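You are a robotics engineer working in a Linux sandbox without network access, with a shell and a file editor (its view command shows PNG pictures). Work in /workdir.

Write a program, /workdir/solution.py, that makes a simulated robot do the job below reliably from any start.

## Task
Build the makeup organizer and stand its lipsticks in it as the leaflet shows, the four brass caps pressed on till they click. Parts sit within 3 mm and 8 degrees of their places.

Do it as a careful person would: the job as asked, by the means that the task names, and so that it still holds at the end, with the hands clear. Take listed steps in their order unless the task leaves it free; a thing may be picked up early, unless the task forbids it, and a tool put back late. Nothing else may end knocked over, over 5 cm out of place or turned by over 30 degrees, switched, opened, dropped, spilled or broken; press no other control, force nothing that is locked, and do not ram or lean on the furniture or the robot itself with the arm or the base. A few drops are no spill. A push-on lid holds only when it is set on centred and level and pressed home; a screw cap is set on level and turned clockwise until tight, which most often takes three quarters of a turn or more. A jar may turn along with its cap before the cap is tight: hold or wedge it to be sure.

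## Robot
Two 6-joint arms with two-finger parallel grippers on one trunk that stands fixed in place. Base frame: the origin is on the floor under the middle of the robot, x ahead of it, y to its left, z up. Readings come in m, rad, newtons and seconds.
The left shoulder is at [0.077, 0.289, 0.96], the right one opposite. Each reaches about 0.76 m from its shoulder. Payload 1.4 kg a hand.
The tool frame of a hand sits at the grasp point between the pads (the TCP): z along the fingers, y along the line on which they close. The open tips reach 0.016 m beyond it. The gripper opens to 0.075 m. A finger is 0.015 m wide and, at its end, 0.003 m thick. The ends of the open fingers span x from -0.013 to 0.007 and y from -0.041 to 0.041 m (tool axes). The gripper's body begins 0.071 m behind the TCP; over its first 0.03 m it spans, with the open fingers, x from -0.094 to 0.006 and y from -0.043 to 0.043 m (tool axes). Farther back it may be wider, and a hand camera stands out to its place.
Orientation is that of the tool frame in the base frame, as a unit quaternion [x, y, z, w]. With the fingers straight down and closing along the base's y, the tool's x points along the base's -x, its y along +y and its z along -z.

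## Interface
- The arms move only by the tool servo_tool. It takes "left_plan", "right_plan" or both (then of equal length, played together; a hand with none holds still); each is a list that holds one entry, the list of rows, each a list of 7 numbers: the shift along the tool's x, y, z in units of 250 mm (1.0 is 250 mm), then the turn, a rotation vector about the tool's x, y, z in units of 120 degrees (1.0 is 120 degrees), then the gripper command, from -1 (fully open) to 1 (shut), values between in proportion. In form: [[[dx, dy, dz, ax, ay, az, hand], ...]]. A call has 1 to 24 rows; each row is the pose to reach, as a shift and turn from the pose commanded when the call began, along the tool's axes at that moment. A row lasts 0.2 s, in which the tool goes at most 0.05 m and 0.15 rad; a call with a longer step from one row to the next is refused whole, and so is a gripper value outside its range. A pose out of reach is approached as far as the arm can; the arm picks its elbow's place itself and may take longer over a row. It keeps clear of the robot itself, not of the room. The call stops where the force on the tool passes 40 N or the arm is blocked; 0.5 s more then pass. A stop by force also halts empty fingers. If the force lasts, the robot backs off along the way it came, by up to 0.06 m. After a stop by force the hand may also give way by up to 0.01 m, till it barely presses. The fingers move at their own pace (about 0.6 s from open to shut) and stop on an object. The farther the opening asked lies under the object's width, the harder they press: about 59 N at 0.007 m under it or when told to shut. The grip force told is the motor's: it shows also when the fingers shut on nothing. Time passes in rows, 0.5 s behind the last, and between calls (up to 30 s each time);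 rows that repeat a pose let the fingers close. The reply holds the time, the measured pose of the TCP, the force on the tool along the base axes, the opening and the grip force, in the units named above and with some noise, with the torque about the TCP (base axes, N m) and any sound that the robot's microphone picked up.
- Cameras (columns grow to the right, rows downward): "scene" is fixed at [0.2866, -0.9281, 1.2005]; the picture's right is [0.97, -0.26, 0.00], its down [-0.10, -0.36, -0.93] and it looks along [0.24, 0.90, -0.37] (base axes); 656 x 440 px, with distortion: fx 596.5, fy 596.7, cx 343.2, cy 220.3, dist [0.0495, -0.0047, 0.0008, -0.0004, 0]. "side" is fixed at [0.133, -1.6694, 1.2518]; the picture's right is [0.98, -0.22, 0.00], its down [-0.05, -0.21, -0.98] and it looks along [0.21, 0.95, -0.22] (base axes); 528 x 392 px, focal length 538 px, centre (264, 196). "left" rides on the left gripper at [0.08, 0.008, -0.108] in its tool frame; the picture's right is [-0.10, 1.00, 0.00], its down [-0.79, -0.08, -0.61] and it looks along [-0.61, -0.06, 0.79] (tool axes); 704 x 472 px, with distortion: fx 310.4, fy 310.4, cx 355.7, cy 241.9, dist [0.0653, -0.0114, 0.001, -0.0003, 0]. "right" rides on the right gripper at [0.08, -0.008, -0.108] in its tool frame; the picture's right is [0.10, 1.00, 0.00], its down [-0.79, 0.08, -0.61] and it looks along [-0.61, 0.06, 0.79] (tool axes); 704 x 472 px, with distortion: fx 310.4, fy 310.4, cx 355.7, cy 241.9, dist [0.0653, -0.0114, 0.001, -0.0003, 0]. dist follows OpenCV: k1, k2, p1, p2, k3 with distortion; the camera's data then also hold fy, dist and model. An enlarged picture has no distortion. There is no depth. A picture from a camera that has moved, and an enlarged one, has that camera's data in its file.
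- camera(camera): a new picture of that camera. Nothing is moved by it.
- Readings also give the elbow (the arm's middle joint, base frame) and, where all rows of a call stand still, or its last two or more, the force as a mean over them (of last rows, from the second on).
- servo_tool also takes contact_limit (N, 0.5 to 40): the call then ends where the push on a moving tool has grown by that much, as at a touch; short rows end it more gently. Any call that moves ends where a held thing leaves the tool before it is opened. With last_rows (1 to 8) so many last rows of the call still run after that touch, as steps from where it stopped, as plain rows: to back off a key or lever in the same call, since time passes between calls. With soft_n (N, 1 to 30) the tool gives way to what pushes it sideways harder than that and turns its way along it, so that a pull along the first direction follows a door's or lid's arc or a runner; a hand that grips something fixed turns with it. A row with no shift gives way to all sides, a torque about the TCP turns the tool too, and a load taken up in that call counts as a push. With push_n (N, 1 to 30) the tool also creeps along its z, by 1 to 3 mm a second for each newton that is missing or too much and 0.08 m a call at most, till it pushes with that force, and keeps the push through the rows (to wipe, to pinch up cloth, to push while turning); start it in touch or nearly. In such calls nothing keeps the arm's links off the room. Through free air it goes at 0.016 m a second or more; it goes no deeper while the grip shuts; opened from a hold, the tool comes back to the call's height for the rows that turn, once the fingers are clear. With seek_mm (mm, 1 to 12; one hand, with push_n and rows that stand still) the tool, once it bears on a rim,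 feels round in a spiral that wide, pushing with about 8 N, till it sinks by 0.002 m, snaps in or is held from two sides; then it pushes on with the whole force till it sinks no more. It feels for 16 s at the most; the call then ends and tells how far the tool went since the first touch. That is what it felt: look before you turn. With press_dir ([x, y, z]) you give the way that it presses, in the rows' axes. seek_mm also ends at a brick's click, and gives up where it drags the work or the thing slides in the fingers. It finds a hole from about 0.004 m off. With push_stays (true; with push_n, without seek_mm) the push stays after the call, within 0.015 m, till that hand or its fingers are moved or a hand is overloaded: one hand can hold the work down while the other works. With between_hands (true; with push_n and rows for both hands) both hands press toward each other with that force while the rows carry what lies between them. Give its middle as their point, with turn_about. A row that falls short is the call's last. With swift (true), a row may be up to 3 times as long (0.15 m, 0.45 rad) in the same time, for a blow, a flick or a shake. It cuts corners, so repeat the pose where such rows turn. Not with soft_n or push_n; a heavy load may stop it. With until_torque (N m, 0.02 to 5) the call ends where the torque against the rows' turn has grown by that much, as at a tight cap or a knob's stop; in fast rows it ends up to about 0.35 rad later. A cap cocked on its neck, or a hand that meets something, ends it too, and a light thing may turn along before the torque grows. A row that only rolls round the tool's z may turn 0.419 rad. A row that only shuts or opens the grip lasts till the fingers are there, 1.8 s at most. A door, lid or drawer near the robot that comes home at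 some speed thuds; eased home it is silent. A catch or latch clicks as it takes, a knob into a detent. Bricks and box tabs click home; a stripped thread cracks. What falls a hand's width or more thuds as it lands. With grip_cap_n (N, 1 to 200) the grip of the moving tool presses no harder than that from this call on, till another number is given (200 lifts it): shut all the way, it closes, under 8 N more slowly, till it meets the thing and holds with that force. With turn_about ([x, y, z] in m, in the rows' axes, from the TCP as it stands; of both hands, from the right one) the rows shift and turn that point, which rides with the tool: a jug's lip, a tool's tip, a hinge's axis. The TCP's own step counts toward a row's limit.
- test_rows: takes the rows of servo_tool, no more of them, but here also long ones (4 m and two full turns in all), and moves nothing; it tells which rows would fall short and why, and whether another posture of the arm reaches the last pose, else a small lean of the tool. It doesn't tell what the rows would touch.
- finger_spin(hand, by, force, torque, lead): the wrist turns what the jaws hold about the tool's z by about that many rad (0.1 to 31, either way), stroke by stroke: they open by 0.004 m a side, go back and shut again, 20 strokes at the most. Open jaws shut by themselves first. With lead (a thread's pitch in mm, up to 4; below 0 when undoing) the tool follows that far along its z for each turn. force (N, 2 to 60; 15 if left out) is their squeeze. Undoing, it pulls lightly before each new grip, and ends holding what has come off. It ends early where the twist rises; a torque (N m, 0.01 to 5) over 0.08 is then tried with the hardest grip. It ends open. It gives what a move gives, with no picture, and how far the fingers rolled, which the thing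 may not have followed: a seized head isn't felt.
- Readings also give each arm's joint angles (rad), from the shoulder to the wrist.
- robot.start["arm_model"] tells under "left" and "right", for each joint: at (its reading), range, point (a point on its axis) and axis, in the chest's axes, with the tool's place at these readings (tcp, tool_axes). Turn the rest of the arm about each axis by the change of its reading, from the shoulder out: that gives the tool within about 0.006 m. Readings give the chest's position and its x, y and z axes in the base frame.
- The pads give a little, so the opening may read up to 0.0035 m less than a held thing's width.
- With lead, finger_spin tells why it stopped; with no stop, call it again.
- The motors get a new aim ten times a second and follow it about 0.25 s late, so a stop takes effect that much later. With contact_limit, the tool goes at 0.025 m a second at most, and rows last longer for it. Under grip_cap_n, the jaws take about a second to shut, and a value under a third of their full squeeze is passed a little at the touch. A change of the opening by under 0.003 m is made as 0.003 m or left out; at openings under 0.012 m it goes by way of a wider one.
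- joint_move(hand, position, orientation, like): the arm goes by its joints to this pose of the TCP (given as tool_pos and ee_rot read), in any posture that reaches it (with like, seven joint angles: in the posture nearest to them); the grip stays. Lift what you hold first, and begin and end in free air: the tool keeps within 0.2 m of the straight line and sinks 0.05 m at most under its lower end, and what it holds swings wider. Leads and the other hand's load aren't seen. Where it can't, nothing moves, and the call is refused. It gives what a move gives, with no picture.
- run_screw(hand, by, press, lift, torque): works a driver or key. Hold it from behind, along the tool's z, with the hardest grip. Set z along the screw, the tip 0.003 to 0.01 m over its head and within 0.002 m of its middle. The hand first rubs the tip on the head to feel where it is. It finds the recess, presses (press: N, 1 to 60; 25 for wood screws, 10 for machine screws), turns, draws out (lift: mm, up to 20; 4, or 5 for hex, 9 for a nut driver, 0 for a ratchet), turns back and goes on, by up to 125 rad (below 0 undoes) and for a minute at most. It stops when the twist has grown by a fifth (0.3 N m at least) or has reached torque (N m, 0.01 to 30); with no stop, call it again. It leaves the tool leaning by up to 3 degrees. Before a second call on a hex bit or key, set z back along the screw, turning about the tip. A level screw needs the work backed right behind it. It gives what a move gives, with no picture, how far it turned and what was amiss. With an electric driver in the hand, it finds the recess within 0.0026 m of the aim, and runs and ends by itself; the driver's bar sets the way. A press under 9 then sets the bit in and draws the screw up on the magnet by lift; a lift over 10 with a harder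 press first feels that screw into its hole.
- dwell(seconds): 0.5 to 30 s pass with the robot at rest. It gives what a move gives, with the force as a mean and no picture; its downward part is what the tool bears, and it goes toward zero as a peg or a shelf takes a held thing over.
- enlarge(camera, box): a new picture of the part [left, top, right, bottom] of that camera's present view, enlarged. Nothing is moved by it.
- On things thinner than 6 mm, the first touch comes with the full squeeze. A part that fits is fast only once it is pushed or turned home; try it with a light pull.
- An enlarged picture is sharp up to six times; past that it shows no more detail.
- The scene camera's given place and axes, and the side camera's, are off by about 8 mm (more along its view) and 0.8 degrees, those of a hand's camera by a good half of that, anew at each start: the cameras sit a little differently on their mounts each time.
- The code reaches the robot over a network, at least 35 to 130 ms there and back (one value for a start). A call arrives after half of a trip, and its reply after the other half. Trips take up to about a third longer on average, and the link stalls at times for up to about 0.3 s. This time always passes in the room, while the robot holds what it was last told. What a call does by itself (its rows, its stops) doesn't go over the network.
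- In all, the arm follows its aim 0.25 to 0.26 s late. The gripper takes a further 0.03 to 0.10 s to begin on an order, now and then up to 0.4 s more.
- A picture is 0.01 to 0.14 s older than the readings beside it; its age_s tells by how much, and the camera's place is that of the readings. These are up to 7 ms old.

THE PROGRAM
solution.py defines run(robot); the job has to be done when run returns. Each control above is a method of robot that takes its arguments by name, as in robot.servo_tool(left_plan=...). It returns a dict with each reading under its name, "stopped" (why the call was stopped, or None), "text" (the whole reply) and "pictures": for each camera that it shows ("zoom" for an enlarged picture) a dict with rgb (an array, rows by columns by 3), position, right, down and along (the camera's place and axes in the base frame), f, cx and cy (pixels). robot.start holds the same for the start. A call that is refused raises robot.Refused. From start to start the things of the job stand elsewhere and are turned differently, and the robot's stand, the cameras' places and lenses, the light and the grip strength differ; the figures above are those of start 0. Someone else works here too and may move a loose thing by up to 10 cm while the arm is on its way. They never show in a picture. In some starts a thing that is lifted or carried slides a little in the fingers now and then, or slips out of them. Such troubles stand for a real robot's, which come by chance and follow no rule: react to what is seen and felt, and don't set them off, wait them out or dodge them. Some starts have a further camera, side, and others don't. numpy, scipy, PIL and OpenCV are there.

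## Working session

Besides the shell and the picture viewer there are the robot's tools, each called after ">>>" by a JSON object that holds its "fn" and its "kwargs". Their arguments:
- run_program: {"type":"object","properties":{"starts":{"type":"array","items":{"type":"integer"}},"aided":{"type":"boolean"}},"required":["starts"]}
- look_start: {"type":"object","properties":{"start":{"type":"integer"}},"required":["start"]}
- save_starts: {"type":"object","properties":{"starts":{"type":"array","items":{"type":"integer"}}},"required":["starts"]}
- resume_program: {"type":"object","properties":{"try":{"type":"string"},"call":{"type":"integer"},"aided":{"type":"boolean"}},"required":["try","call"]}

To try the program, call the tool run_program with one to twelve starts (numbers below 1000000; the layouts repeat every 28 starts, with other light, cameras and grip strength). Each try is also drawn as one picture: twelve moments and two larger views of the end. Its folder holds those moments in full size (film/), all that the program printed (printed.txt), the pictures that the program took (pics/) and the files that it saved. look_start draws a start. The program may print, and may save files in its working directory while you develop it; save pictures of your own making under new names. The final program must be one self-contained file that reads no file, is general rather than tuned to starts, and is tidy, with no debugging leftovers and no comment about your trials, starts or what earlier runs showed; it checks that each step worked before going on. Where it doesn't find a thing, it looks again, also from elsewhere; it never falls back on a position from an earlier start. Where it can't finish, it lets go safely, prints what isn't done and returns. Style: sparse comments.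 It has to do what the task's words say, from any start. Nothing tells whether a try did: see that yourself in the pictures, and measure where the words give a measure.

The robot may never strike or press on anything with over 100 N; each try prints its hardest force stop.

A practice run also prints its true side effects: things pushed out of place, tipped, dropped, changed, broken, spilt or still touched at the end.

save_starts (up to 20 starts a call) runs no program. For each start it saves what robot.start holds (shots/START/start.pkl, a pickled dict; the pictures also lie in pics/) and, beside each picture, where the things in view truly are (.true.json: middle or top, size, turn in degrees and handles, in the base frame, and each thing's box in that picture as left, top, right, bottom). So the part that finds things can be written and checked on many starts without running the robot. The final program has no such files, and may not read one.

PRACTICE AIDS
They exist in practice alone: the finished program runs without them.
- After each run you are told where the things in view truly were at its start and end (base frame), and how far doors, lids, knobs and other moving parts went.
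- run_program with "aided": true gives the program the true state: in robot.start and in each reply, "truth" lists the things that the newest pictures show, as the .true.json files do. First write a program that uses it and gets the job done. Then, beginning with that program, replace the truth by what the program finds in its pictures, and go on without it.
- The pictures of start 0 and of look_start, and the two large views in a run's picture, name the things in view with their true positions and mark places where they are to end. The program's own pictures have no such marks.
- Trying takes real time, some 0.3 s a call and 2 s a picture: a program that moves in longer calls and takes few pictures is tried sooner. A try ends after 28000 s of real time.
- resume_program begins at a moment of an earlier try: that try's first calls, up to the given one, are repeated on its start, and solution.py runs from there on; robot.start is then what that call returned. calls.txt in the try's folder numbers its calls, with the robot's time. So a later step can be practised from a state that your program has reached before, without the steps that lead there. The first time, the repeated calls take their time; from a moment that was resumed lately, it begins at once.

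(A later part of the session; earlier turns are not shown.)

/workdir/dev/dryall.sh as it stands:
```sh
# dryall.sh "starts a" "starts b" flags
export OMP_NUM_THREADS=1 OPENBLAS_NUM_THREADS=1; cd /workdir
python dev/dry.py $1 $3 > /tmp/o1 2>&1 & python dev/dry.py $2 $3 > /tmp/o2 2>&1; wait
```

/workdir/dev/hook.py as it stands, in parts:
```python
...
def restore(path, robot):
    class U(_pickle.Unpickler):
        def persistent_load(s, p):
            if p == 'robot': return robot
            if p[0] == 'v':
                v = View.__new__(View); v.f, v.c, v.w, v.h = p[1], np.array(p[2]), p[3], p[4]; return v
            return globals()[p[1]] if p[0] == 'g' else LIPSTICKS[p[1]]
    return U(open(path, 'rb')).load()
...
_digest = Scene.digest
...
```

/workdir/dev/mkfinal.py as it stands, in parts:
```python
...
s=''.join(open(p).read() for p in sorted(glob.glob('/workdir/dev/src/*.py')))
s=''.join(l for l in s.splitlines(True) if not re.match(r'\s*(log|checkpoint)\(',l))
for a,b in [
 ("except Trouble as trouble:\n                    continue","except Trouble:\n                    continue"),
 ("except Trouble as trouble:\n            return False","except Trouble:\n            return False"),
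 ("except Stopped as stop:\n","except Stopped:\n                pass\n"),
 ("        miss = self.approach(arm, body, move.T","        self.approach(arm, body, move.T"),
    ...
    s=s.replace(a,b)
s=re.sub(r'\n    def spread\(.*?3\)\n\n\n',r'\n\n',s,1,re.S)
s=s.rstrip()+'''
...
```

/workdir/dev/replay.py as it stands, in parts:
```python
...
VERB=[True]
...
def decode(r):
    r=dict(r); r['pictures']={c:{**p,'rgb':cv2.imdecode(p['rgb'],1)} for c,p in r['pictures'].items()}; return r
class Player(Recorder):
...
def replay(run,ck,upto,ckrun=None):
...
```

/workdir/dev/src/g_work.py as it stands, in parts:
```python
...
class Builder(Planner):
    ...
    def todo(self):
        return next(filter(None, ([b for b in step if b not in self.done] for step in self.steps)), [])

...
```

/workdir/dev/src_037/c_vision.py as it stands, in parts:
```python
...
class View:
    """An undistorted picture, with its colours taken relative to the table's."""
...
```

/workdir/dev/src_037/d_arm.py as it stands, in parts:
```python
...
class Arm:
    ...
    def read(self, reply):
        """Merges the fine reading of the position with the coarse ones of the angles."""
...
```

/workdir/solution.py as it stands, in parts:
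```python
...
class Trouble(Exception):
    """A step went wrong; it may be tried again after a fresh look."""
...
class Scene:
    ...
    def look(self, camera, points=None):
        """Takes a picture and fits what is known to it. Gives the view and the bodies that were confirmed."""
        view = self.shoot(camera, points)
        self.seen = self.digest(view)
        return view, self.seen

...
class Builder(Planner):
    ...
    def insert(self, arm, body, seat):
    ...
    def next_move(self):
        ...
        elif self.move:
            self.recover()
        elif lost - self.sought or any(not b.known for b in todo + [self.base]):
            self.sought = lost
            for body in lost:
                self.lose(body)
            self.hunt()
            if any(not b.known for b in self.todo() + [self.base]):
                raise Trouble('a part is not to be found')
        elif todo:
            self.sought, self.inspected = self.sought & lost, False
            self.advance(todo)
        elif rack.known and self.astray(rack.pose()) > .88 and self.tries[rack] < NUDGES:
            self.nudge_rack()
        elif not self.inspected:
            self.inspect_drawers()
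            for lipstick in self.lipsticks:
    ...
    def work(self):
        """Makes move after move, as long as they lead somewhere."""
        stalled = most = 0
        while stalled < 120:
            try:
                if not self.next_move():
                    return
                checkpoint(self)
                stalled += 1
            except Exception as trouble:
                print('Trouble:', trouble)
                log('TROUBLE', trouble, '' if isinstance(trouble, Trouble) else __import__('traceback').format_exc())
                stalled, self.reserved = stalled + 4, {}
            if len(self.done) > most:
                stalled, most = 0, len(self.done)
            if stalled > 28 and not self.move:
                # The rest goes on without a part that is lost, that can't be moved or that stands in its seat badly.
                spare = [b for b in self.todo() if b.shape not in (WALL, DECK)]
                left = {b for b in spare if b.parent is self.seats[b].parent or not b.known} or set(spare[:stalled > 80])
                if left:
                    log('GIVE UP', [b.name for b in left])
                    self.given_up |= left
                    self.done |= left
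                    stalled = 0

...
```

```bash
cd /workdir; cat > dev/chal.py <<'E'
# chal.py runs...: digests the snapshots in which a large thing matched badly
exec(open('/workdir/dev/replay.py').read())
import re,time
def log(*a):
    if a[0].strip() in ('relocated',) or VERB[0]: print('     ',*[str(x)[:200] for x in a])
VERB[0]=False
for run in sys.argv[1:]:
    R=Player(run,0,0); L=open(f'/workdir/runs/{run}/log.txt').read().splitlines(); todo=[]; hit=None
    for l in L:
        if l.startswith('  look'): hit=[(n,q,a) for n,q,a in re.findall(r'(base|wall rac|mirror r) ([\d.]+)/(\d+)',l) if int(a)>100 and float(q)<=.5]
        if l.startswith('  picture') and hit: todo.append((int(l.split()[1]),hit)); hit=None
    cks=sorted(int(p.split('ck')[-1][:-4]) for p in glob.glob(f'/workdir/runs/{run}/ck*.pkl'))
    for n,hit in todo[:9]:
        p=f'/workdir/runs/{run}/snap{n}.pkl'
        if not os.path.exists(p):
            if n+1 not in cks: continue
            p=f'/workdir/runs/{run}/ck{n+1}.pkl'
        S=restore(p,R); S.robot=None; nm,k,r=R.T[n-1-R.off]; pic=decode(r)['pictures']; pic=pic.get('zoom') or pic[k['camera']]
        cam=[c for c in S.fixed+[a.camera for a in S.arms] if c.name==k['camera']][0]
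        t=time.time(); print(run,n,nm,k['camera'],hit,flush=True); seen=_digest(S,View(pic,cam)); print('      %.1fs'%(time.time()-t),[b.name for b in seen if b in (S.base,*S.racks)])
E
export OMP_NUM_THREADS=1; (python dev/chal.py 037_start211 037_start207 037_start221 036_start180 > /tmp/o1 2>&1 & python dev/chal.py 037_start205 037_start209 036_start178 036_start203 037_start213 > /tmp/o2 2>&1; wait); cat /tmp/o1 /tmp/o2 | cut -c1-170
```

```text
037_start211 176 camera scene [('base', '0.18', '315')]
         relocated base [ 0.1  17.6  -7.88 -0.11 -0.05  0.02]
      1.5s ['base', 'wall rack', 'mirror rack']
037_start211 179 camera right [('base', '0.12', '185')]
      1.6s ['wall rack', 'mirror rack', 'base']
037_start211 193 enlarge right [('base', '0.20', '360')]
      2.0s ['base']
037_start211 208 camera right [('base', '0.36', '429')]
         relocated base [-5.28  8.19 -6.41 -0.18  0.07 -0.05]
      3.5s ['base', 'mirror rack']
037_start207 73 enlarge left [('base', '0.36', '466')]
      1.0s ['base']
037_start207 291 camera right [('mirror r', '0.32', '123')]
      2.3s ['base']
037_start207 299 camera right [('mirror r', '0.32', '117')]
      2.1s ['base']
037_start207 332 camera right [('mirror r', '0.42', '109')]
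      2.0s ['base', 'wall rack', 'mirror rack']
037_start207 340 camera right [('mirror r', '0.38', '102')]
      1.5s ['base', 'wall rack', 'mirror rack']
037_start207 706 camera left [('mirror r', '0.24', '106')]
      0.6s ['wall rack', 'mirror rack']
037_start221 420 camera left [('mirror r', '0.48', '130')]
      0.4s ['mirror rack']
037_start221 561 enlarge side [('base', '0.11', '181')]
      1.8s []
037_start221 564 enlarge side [('base', '0.12', '180')]
      2.1s []
037_start221 598 camera right [('base', '0.47', '221'), ('wall rac', '0.14', '161')]
      1.9s ['base', 'wall rack', 'mirror rack']
037_start221 811 camera left [('wall rac', '0.49', '341')]
      0.5s ['wall rack', 'mirror rack']
036_start180 13 camera right [('wall rac', '0.31', '191')]
      2.0s ['base', 'wall rack', 'mirror rack']
036_start180 239 enlarge left [('mirror r', '0.43', '115')]
      0.8s ['base', 'wall rack', 'mirror rack']
036_start180 316 enlarge left [('base', '0.46', '206')]
      1.9s ['base']
036_start180 617 camera right [('wall rac', '0.49', '218'), ('mirror r', '0.44', '120')]
      1.1s ['base', 'wall rack', 'mirror rack']
036_start180 650 camera left [('mirror r', '0.45', '115')]
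      1.0s ['base', 'wall rack', 'mirror rack']
037_start205 26 camera left [('base', '0.11', '277'), ('wall rac', '0.17', '106')]
      1.8s ['base', 'wall rack', 'mirror rack']
037_start205 65 camera right [('mirror r', '0.45', '107')]
      1.3s ['base', 'wall rack', 'mirror rack']
037_start205 397 camera right [('wall rac', '0.21', '124'), ('mirror r', '0.47', '139')]
      1.2s ['base', 'mirror rack', 'wall rack']
037_start205 402 camera right [('mirror r', '0.28', '103')]
      1.3s ['mirror rack']
037_start205 479 camera left [('base', '0.28', '238')]
      0.9s ['base', 'mirror rack']
037_start205 536 camera left [('base', '0.27', '142')]
      2.7s ['mirror rack']
037_start209 129 camera right [('base', '0.39', '314')]
      0.9s ['wall rack', 'mirror rack', 'base']
036_start178 130 camera right [('mirror r', '0.43', '169')]
      1.8s ['base', 'mirror rack']
036_start178 149 camera right [('wall rac', '0.49', '209')]
      1.3s ['base', 'mirror rack', 'wall rack']
036_start178 443 camera left [('base', '0.46', '119')]
      1.2s ['base']
036_start178 444 camera left [('base', '0.46', '124')]
      1.6s ['base']
036_start203 463 camera left [('base', '0.41', '188')]
      1.5s ['base']
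036_start203 540 camera right [('mirror r', '0.50', '168')]
      1.0s ['base', 'wall rack', 'mirror rack']
036_start203 746 camera right [('mirror r', '0.30', '121')]
      1.3s ['base', 'wall rack', 'mirror rack']
037_start213 648 camera left [('mirror r', '0.19', '145')]
      1.7s ['base', 'wall rack']
037_start213 656 camera left [('mirror r', '0.17', '132')]
      1.0s ['wall rack']
037_start213 671 camera right [('mirror r', '0.34', '148')]
      1.7s ['base', 'wall rack']
037_start213 673 camera right [('mirror r', '0.35', '203')]
      1.3s ['base']
037_start213 675 camera right [('mirror r', '0.36', '181')]
      0.6s ['wall rack', 'mirror rack']
037_start213 677 camera right [('mirror r', '0.36', '138')]
      0.8s ['base', 'wall rack']
037_start213 679 camera right [('mirror r', '0.36', '168')]
      0.6s []
037_start213 700 enlarge scene [('mirror r', '0.50', '196')]
      0.9s ['base', 'wall rack']
037_start213 706 camera right [('mirror r', '0.39', '233')]
      1.3s ['base', 'mirror rack']
```

```bash
cd /workdir; sed -i 's/for n,hit in todo\[:9\]:/for n,hit in [x for x in todo if x[0]>=int(os.environ.get("FROM",0))][:12]:/' dev/chal.py; export OMP_NUM_THREADS=1; FROM=550 python dev/chal.py 037_start205 2>&1 | cut -c1-170; R=runs/037_start216; ls $R/o*.jpg | tail -40 | tr '\n' ' '; grep -n "rack for\|dragged\|now at\|^plan long\|^plan mirror" $R/log.txt | cut -c1-160
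```

```text
037_start205 582 camera right [('wall rac', '0.42', '556')]
         relocated wall rack [46.28  0.48 -0.09 -0.07  0.11 -1.14]
      3.4s ['wall rack']
037_start205 583 camera right [('wall rac', '0.44', '557'), ('mirror r', '0.22', '101')]
         relocated wall rack [44.77  0.4  -0.39 -0.08  0.13  0.14]
      3.3s ['wall rack']
037_start205 585 camera right [('wall rac', '0.39', '531')]
      2.9s ['wall rack']
037_start205 586 camera right [('wall rac', '0.39', '540')]
      3.2s ['wall rack']
037_start205 593 camera right [('wall rac', '0.41', '394'), ('mirror r', '0.23', '112')]
      2.8s ['base', 'wall rack', 'mirror rack']
037_start205 597 camera right [('wall rac', '0.41', '417')]
         relocated wall rack [44.56  0.28 -0.5  -0.22  0.24  0.14]
      2.1s ['base', 'wall rack', 'mirror rack']
037_start205 599 camera right [('wall rac', '0.43', '566')]
      2.7s ['mirror rack', 'wall rack']
037_start205 600 camera right [('wall rac', '0.42', '557')]
      2.4s ['mirror rack', 'wall rack']
037_start205 602 camera right [('wall rac', '0.39', '534')]
      2.4s ['mirror rack', 'wall rack']
037_start205 603 camera right [('wall rac', '0.40', '530')]
      2.6s ['mirror rack', 'wall rack']
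runs/037_start216/o805.jpg runs/037_start216/o816.jpg runs/037_start216/o818.jpg runs/037_start216/o820.jpg runs/037_start216/o830.jpg runs/037_start216/o833.jpg runs/037_start216/o835.jpg runs/037_start216/o836.jpg runs/037_start216/o838.jpg runs/037_start216/o839.jpg runs/037_start216/o866.jpg runs/037_start216/o867.jpg runs/037_start216/o869.jpg runs/037_start216/o872.jpg runs/037_start216/o873.jpg runs/037_start216/o891.jpg runs/037_start216/o893.jpg runs/037_start216/o895.jpg runs/037_start216/o897.jpg runs/037_start216/o905.jpg runs/037_start216/o907.jpg runs/037_start216/o909.jpg runs/037_start216/o910.jpg runs/037_start216/o930.jpg runs/037_start216/o932.jpg runs/037_start216/o934.jpg runs/037_start216/o939.jpg runs/037_start216/o942.jpg runs/037_start216/o944.jpg runs/037_start216/o945.jpg runs/037_start216/o960.jpg runs/037_start216/o963.jpg runs/037_start216/o965.jpg runs/037_start216/o970.jpg runs/037_start216/o974.jpg runs/037_start216/o976.jpg runs/037_start216/o977.jpg runs/037_start216/o992.jpg runs/037_start216/o996.jpg runs/037_start216/o998.jpg 269:dragged base [-4.9  11.38  1.85  0.93 -0.74  3.17]
275:now at [ 0.48 -0.04  0.74] -94.00422367322392
755:plan long divider right row 12 tilt 57 skew -56 10 cost 7.0 1.0 8.0 seat []
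767:plan long divider right row 30 tilt 57 skew -48 14 cost 6.7 1.2 7.9 seat []
855:plan long divider right row 7 tilt 35 skew 0 0 cost 0.7 0.5 1.2 seat []
997:plan mirror right row 158 tilt 65 skew -16 10 cost 4.0 1.7 5.6 seat []
1097:plan mirror right row 27 tilt 57 skew 0 0 cost 1.1 0.9 2.0 seat []
```

View /workdir/runs/037_start216/film.png

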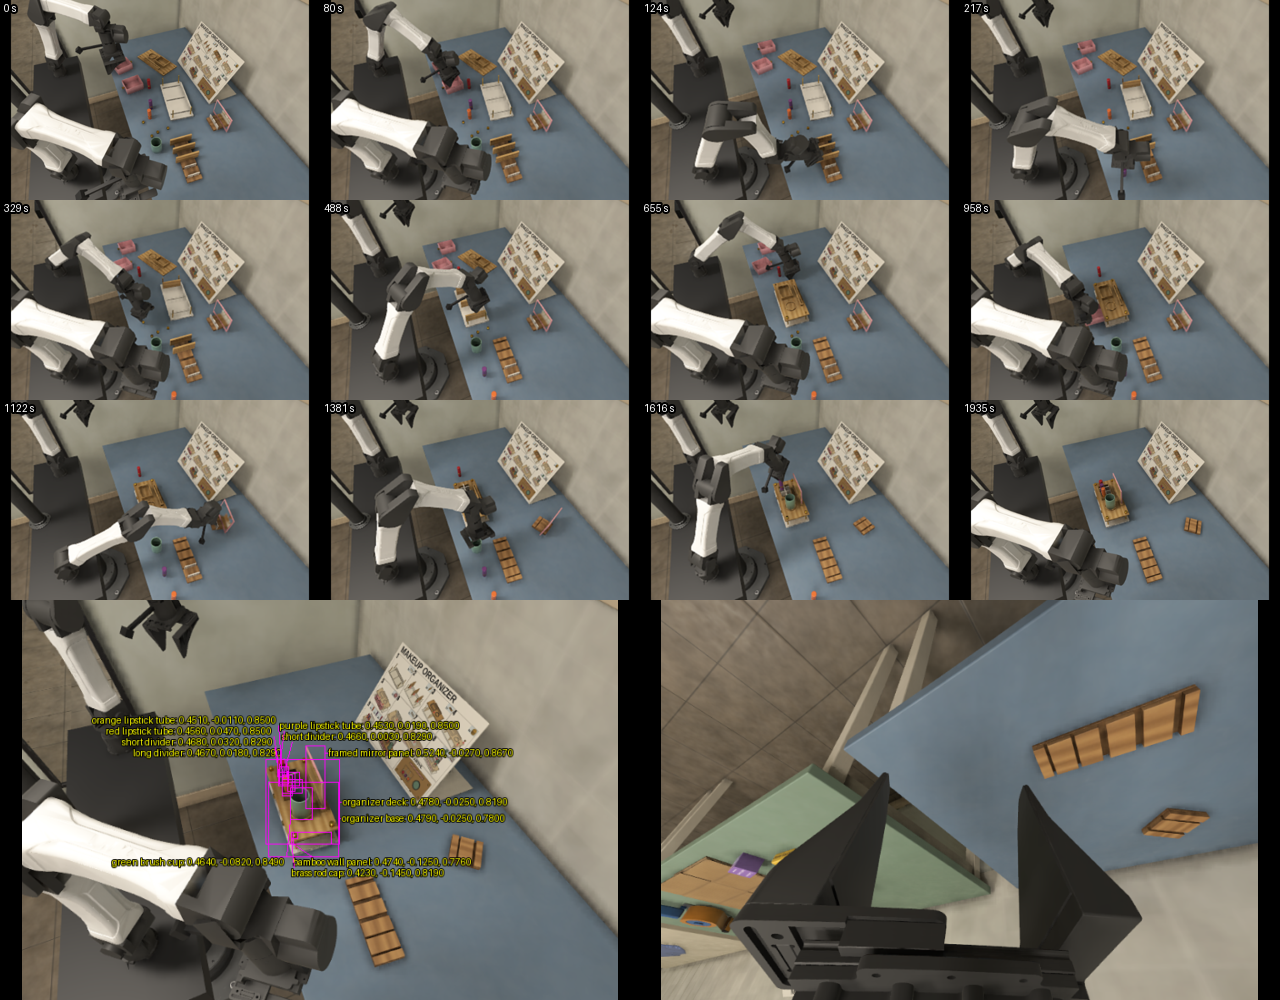

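```bash
cd /workdir; sed -i 's/s,1,re.S)/s,count=1,flags=re.S)/' dev/mkfinal.py; python dev/mkfinal.py /tmp/final.py; python -m pyflakes /tmp/final.py 2>&1 | head; head -24 /tmp/final.py; grep -n "#" /tmp/final.py | cut -c1-170; grep -n "print(\|import \|truth\|pickle\|pass$" /tmp/final.py | cut -c1-150
```

```text
attrs never read set()
2662 lines, longest 151
python3.13: No module named pyflakes
"""Builds the makeup organizer of the leaflet and stands the lipsticks in it.

One Kalman filter holds the errors of the arms and cameras and the poses of all things. It is fed by fitting the
things' edges to the pictures. Grasps, regrasps and paths are planned on that model, and each step is checked in it.
"""
import heapq
import itertools
from collections import Counter

import cv2
import numpy as np
from scipy.spatial import ConvexHull
from scipy.spatial.transform import Rotation

MM, DEG = 1e-3, np.pi / 180
EX, EY, EZ = np.eye(3)
I4 = np.eye(4)
TABLE = 0.74
RANDOM = np.random.default_rng(0)


class Trouble(Exception):
    """A step went wrong; it may be tried again after a fresh look."""

30:# ---------------------------------------------------------------- rigid motions
111:# ---------------------------------------------------------------- shapes (sizes in mm)
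113:# Log red/green and blue/green against the table's, their spreads, and the range of log brightness.
304:# A part's frame is under its middle; x runs to the right as seen from the organizer's front, y to its back.
348:# ---------------------------------------------------------------- pictures
442:# ---------------------------------------------------------------- the estimate of where everything is
610:            # The samples of one edge share the error of the model.
646:# ---------------------------------------------------------------- the arms
887:            # A nearly straight elbow hardly moves the tool, and does not follow small orders.
902:# ---------------------------------------------------------------- the table and what is on it
1161:            # A small loose thing of which little shows is easily drawn onto its neighbour.
1214:        # The outline then settles on the edges between the sheet and whatever is not white.
1235:# ---------------------------------------------------------------- grasps, routes and places to set things down
1282:        # The last tilt of each pinch is the one at which the hand just clears the table.
1291:        # Under a hand that leans back, the camera sees a cap end on and can't tell its tilt.
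1891:# ---------------------------------------------------------------- fitting a part in
1894:# Length, bearing from the leading corner to the other, and tilt of the plates that go in corner first.
1997:            # It has slid down beside its rod.
2009:# ---------------------------------------------------------------- the work
2492:            # Each wall narrows the way to the next seats, so the hardest goes first.
2634:                # The rest goes on without a part that is lost, that can't be moved or that stands in its seat badly.
6:import heapq
7:import itertools
8:from collections import Counter
10:import cv2
11:import numpy as np
12:from scipy.spatial import ConvexHull
13:from scipy.spatial.transform import Rotation
825:            pass
2272:                pass
2629:                print('Trouble:', trouble)
2651:                print('Trouble:', trouble)
2653:        print('Not done: ' + ', '.join(left) if left else 'The organizer is built.')
2655:            print("Not done: the mirror's rack is not back in its place.")
```

```bash
cd /workdir; time sh dev/dryall.sh "13" "17" "-s5"; tail -n 3 /tmp/o1 /tmp/o2 | cut -c1-220
```

```text
==> /tmp/o1 <==
13 ok parks 4 drags 1 base 0.44 -0.02 170 rack 0.60/1 worst 4.4 red lipst 123s  

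==> /tmp/o2 <==
17 ok parks 4 drags 1 base 0.50 -0.04 -90 rack 0.79/1 worst 4.8 long divi 136s  
real	2m18.036s
user	4m11.942s
sys	0m3.902s
```

```bash
cd /workdir; python - <<'E'
import sys; sys.path.insert(0,'dev'); from ed import *
sub('a_','''    """A step went wrong; it may be tried again after a fresh look."""
''','''    """A step went wrong; it may be tried again after a fresh look."""


class NotFound(Trouble):
    """A whole search did not show a part."""
''')
sub('g_',"raise Trouble('a part is not to be found')","raise NotFound('a part is not to be found')")
sub('g_',"stalled, self.reserved = stalled + 4, {}","stalled, self.reserved = stalled + (12 if isinstance(trouble, NotFound) else 4), {}")
E
python dev/mkfinal.py /workdir/solution.py; rm -rf dev/src_038; cp -r dev/src dev/src_038; cp solution.py dev/final_038.py; sed -n 20,34p solution.py; sed -n 815,830p solution.py; tail -62 solution.py; python -c "
import time,importlib.util as u; t=time.time(); s=u.spec_from_file_location('s','solution.py'); m=u.module_from_spec(s); s.loader.exec_module(m); print('import ok',time.time()-t)"
```

```text
attrs never read set()
2666 lines, longest 151


class Trouble(Exception):
    """A step went wrong; it may be tried again after a fresh look."""


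class NotFound(Trouble):
    """A whole search did not show a part."""


class Stopped(Trouble):
    """A move of an arm ended early."""


# ---------------------------------------------------------------- rigid motions
            last = poses[k:k + 24][-1]
            if reply['stopped'] or 'out of reach' in reply['text']:
                self.command, self.lost, self.sag = self.reading, True, np.zeros(6)
                raise Stopped(f'the {self.name} arm was stopped: {reply["stopped"] or "out of reach"}')
        return reply

    def take_command(self):
        """After a stop the commanded pose is unknown; this sets it anew."""
        T = self.chain(self.reading + self.sag, self.nominal)[6]
        try:
            self.scene.call('joint_move', hand=self.name, position=T[:3, 3].tolist(),
                            orientation=Rotation.from_matrix(T[:3, :3]).as_quat().tolist())
            self.lost = False
        except self.scene.robot.Refused:
            pass
        self.command, self.bias = self.ideal_ik(T)[0], np.zeros(6)
            self.hunt()
            if any(not b.known for b in self.todo() + [self.base]):
                raise NotFound('a part is not to be found')
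        elif todo:
            self.sought, self.inspected = self.sought & lost, False
            self.advance(todo)
        elif rack.known and self.astray(rack.pose()) > .88 and self.tries[rack] < NUDGES:
            self.nudge_rack()
        elif not self.inspected:
            self.inspect_drawers()
            for lipstick in self.lipsticks:
                lipstick.blur(STIRRED[lipstick.shape])
            self.inspect([*self.lipsticks, *self.shorts, self.long, self.cup, self.mirror], EZ * .04, ABOVE, 2)
            self.inspected = True
        else:
            return False
        self.move = None
        return True

    def work(self):
        """Makes move after move, as long as they lead somewhere."""
        stalled = most = 0
        while stalled < 120:
            try:
                if not self.next_move():
                    return
                stalled += 1
            except Exception as trouble:
                print('Trouble:', trouble)
                stalled, self.reserved = stalled + (12 if isinstance(trouble, NotFound) else 4), {}
            if len(self.done) > most:
                stalled, most = 0, len(self.done)
            if stalled > 28 and not self.move:
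                # The rest goes on without a part that is lost, that can't be moved or that stands in its seat badly.
                spare = [b for b in self.todo() if b.shape not in (WALL, DECK)]
                left = {b for b in spare if b.parent is self.seats[b].parent or not b.known} or set(spare[:stalled > 80])
                if left:
                    self.given_up |= left
                    self.done |= left
                    stalled = 0

    def finish(self):
        """Sets down whatever is still held, clears the hands and tells what isn't done."""
        for arm in self.arms:
            try:
                if arm.held:
                    self.move.returns = 9
                    self.recover()
                self.retire(arm)
            except Exception as trouble:
                print('Trouble:', trouble)
        left = [b.name for b in self.seats if b not in self.done - self.given_up]
        print('Not done: ' + ', '.join(left) if left else 'The organizer is built.')
        if self.rack_home is not None and self.astray(self.racks[1].pose()) > 1:
            print("Not done: the mirror's rack is not back in its place.")


def run(robot):
    cv2.setNumThreads(1)
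    builder = Builder(robot)
    builder.work()
    builder.finish()
import ok 1.0388975143432617
```

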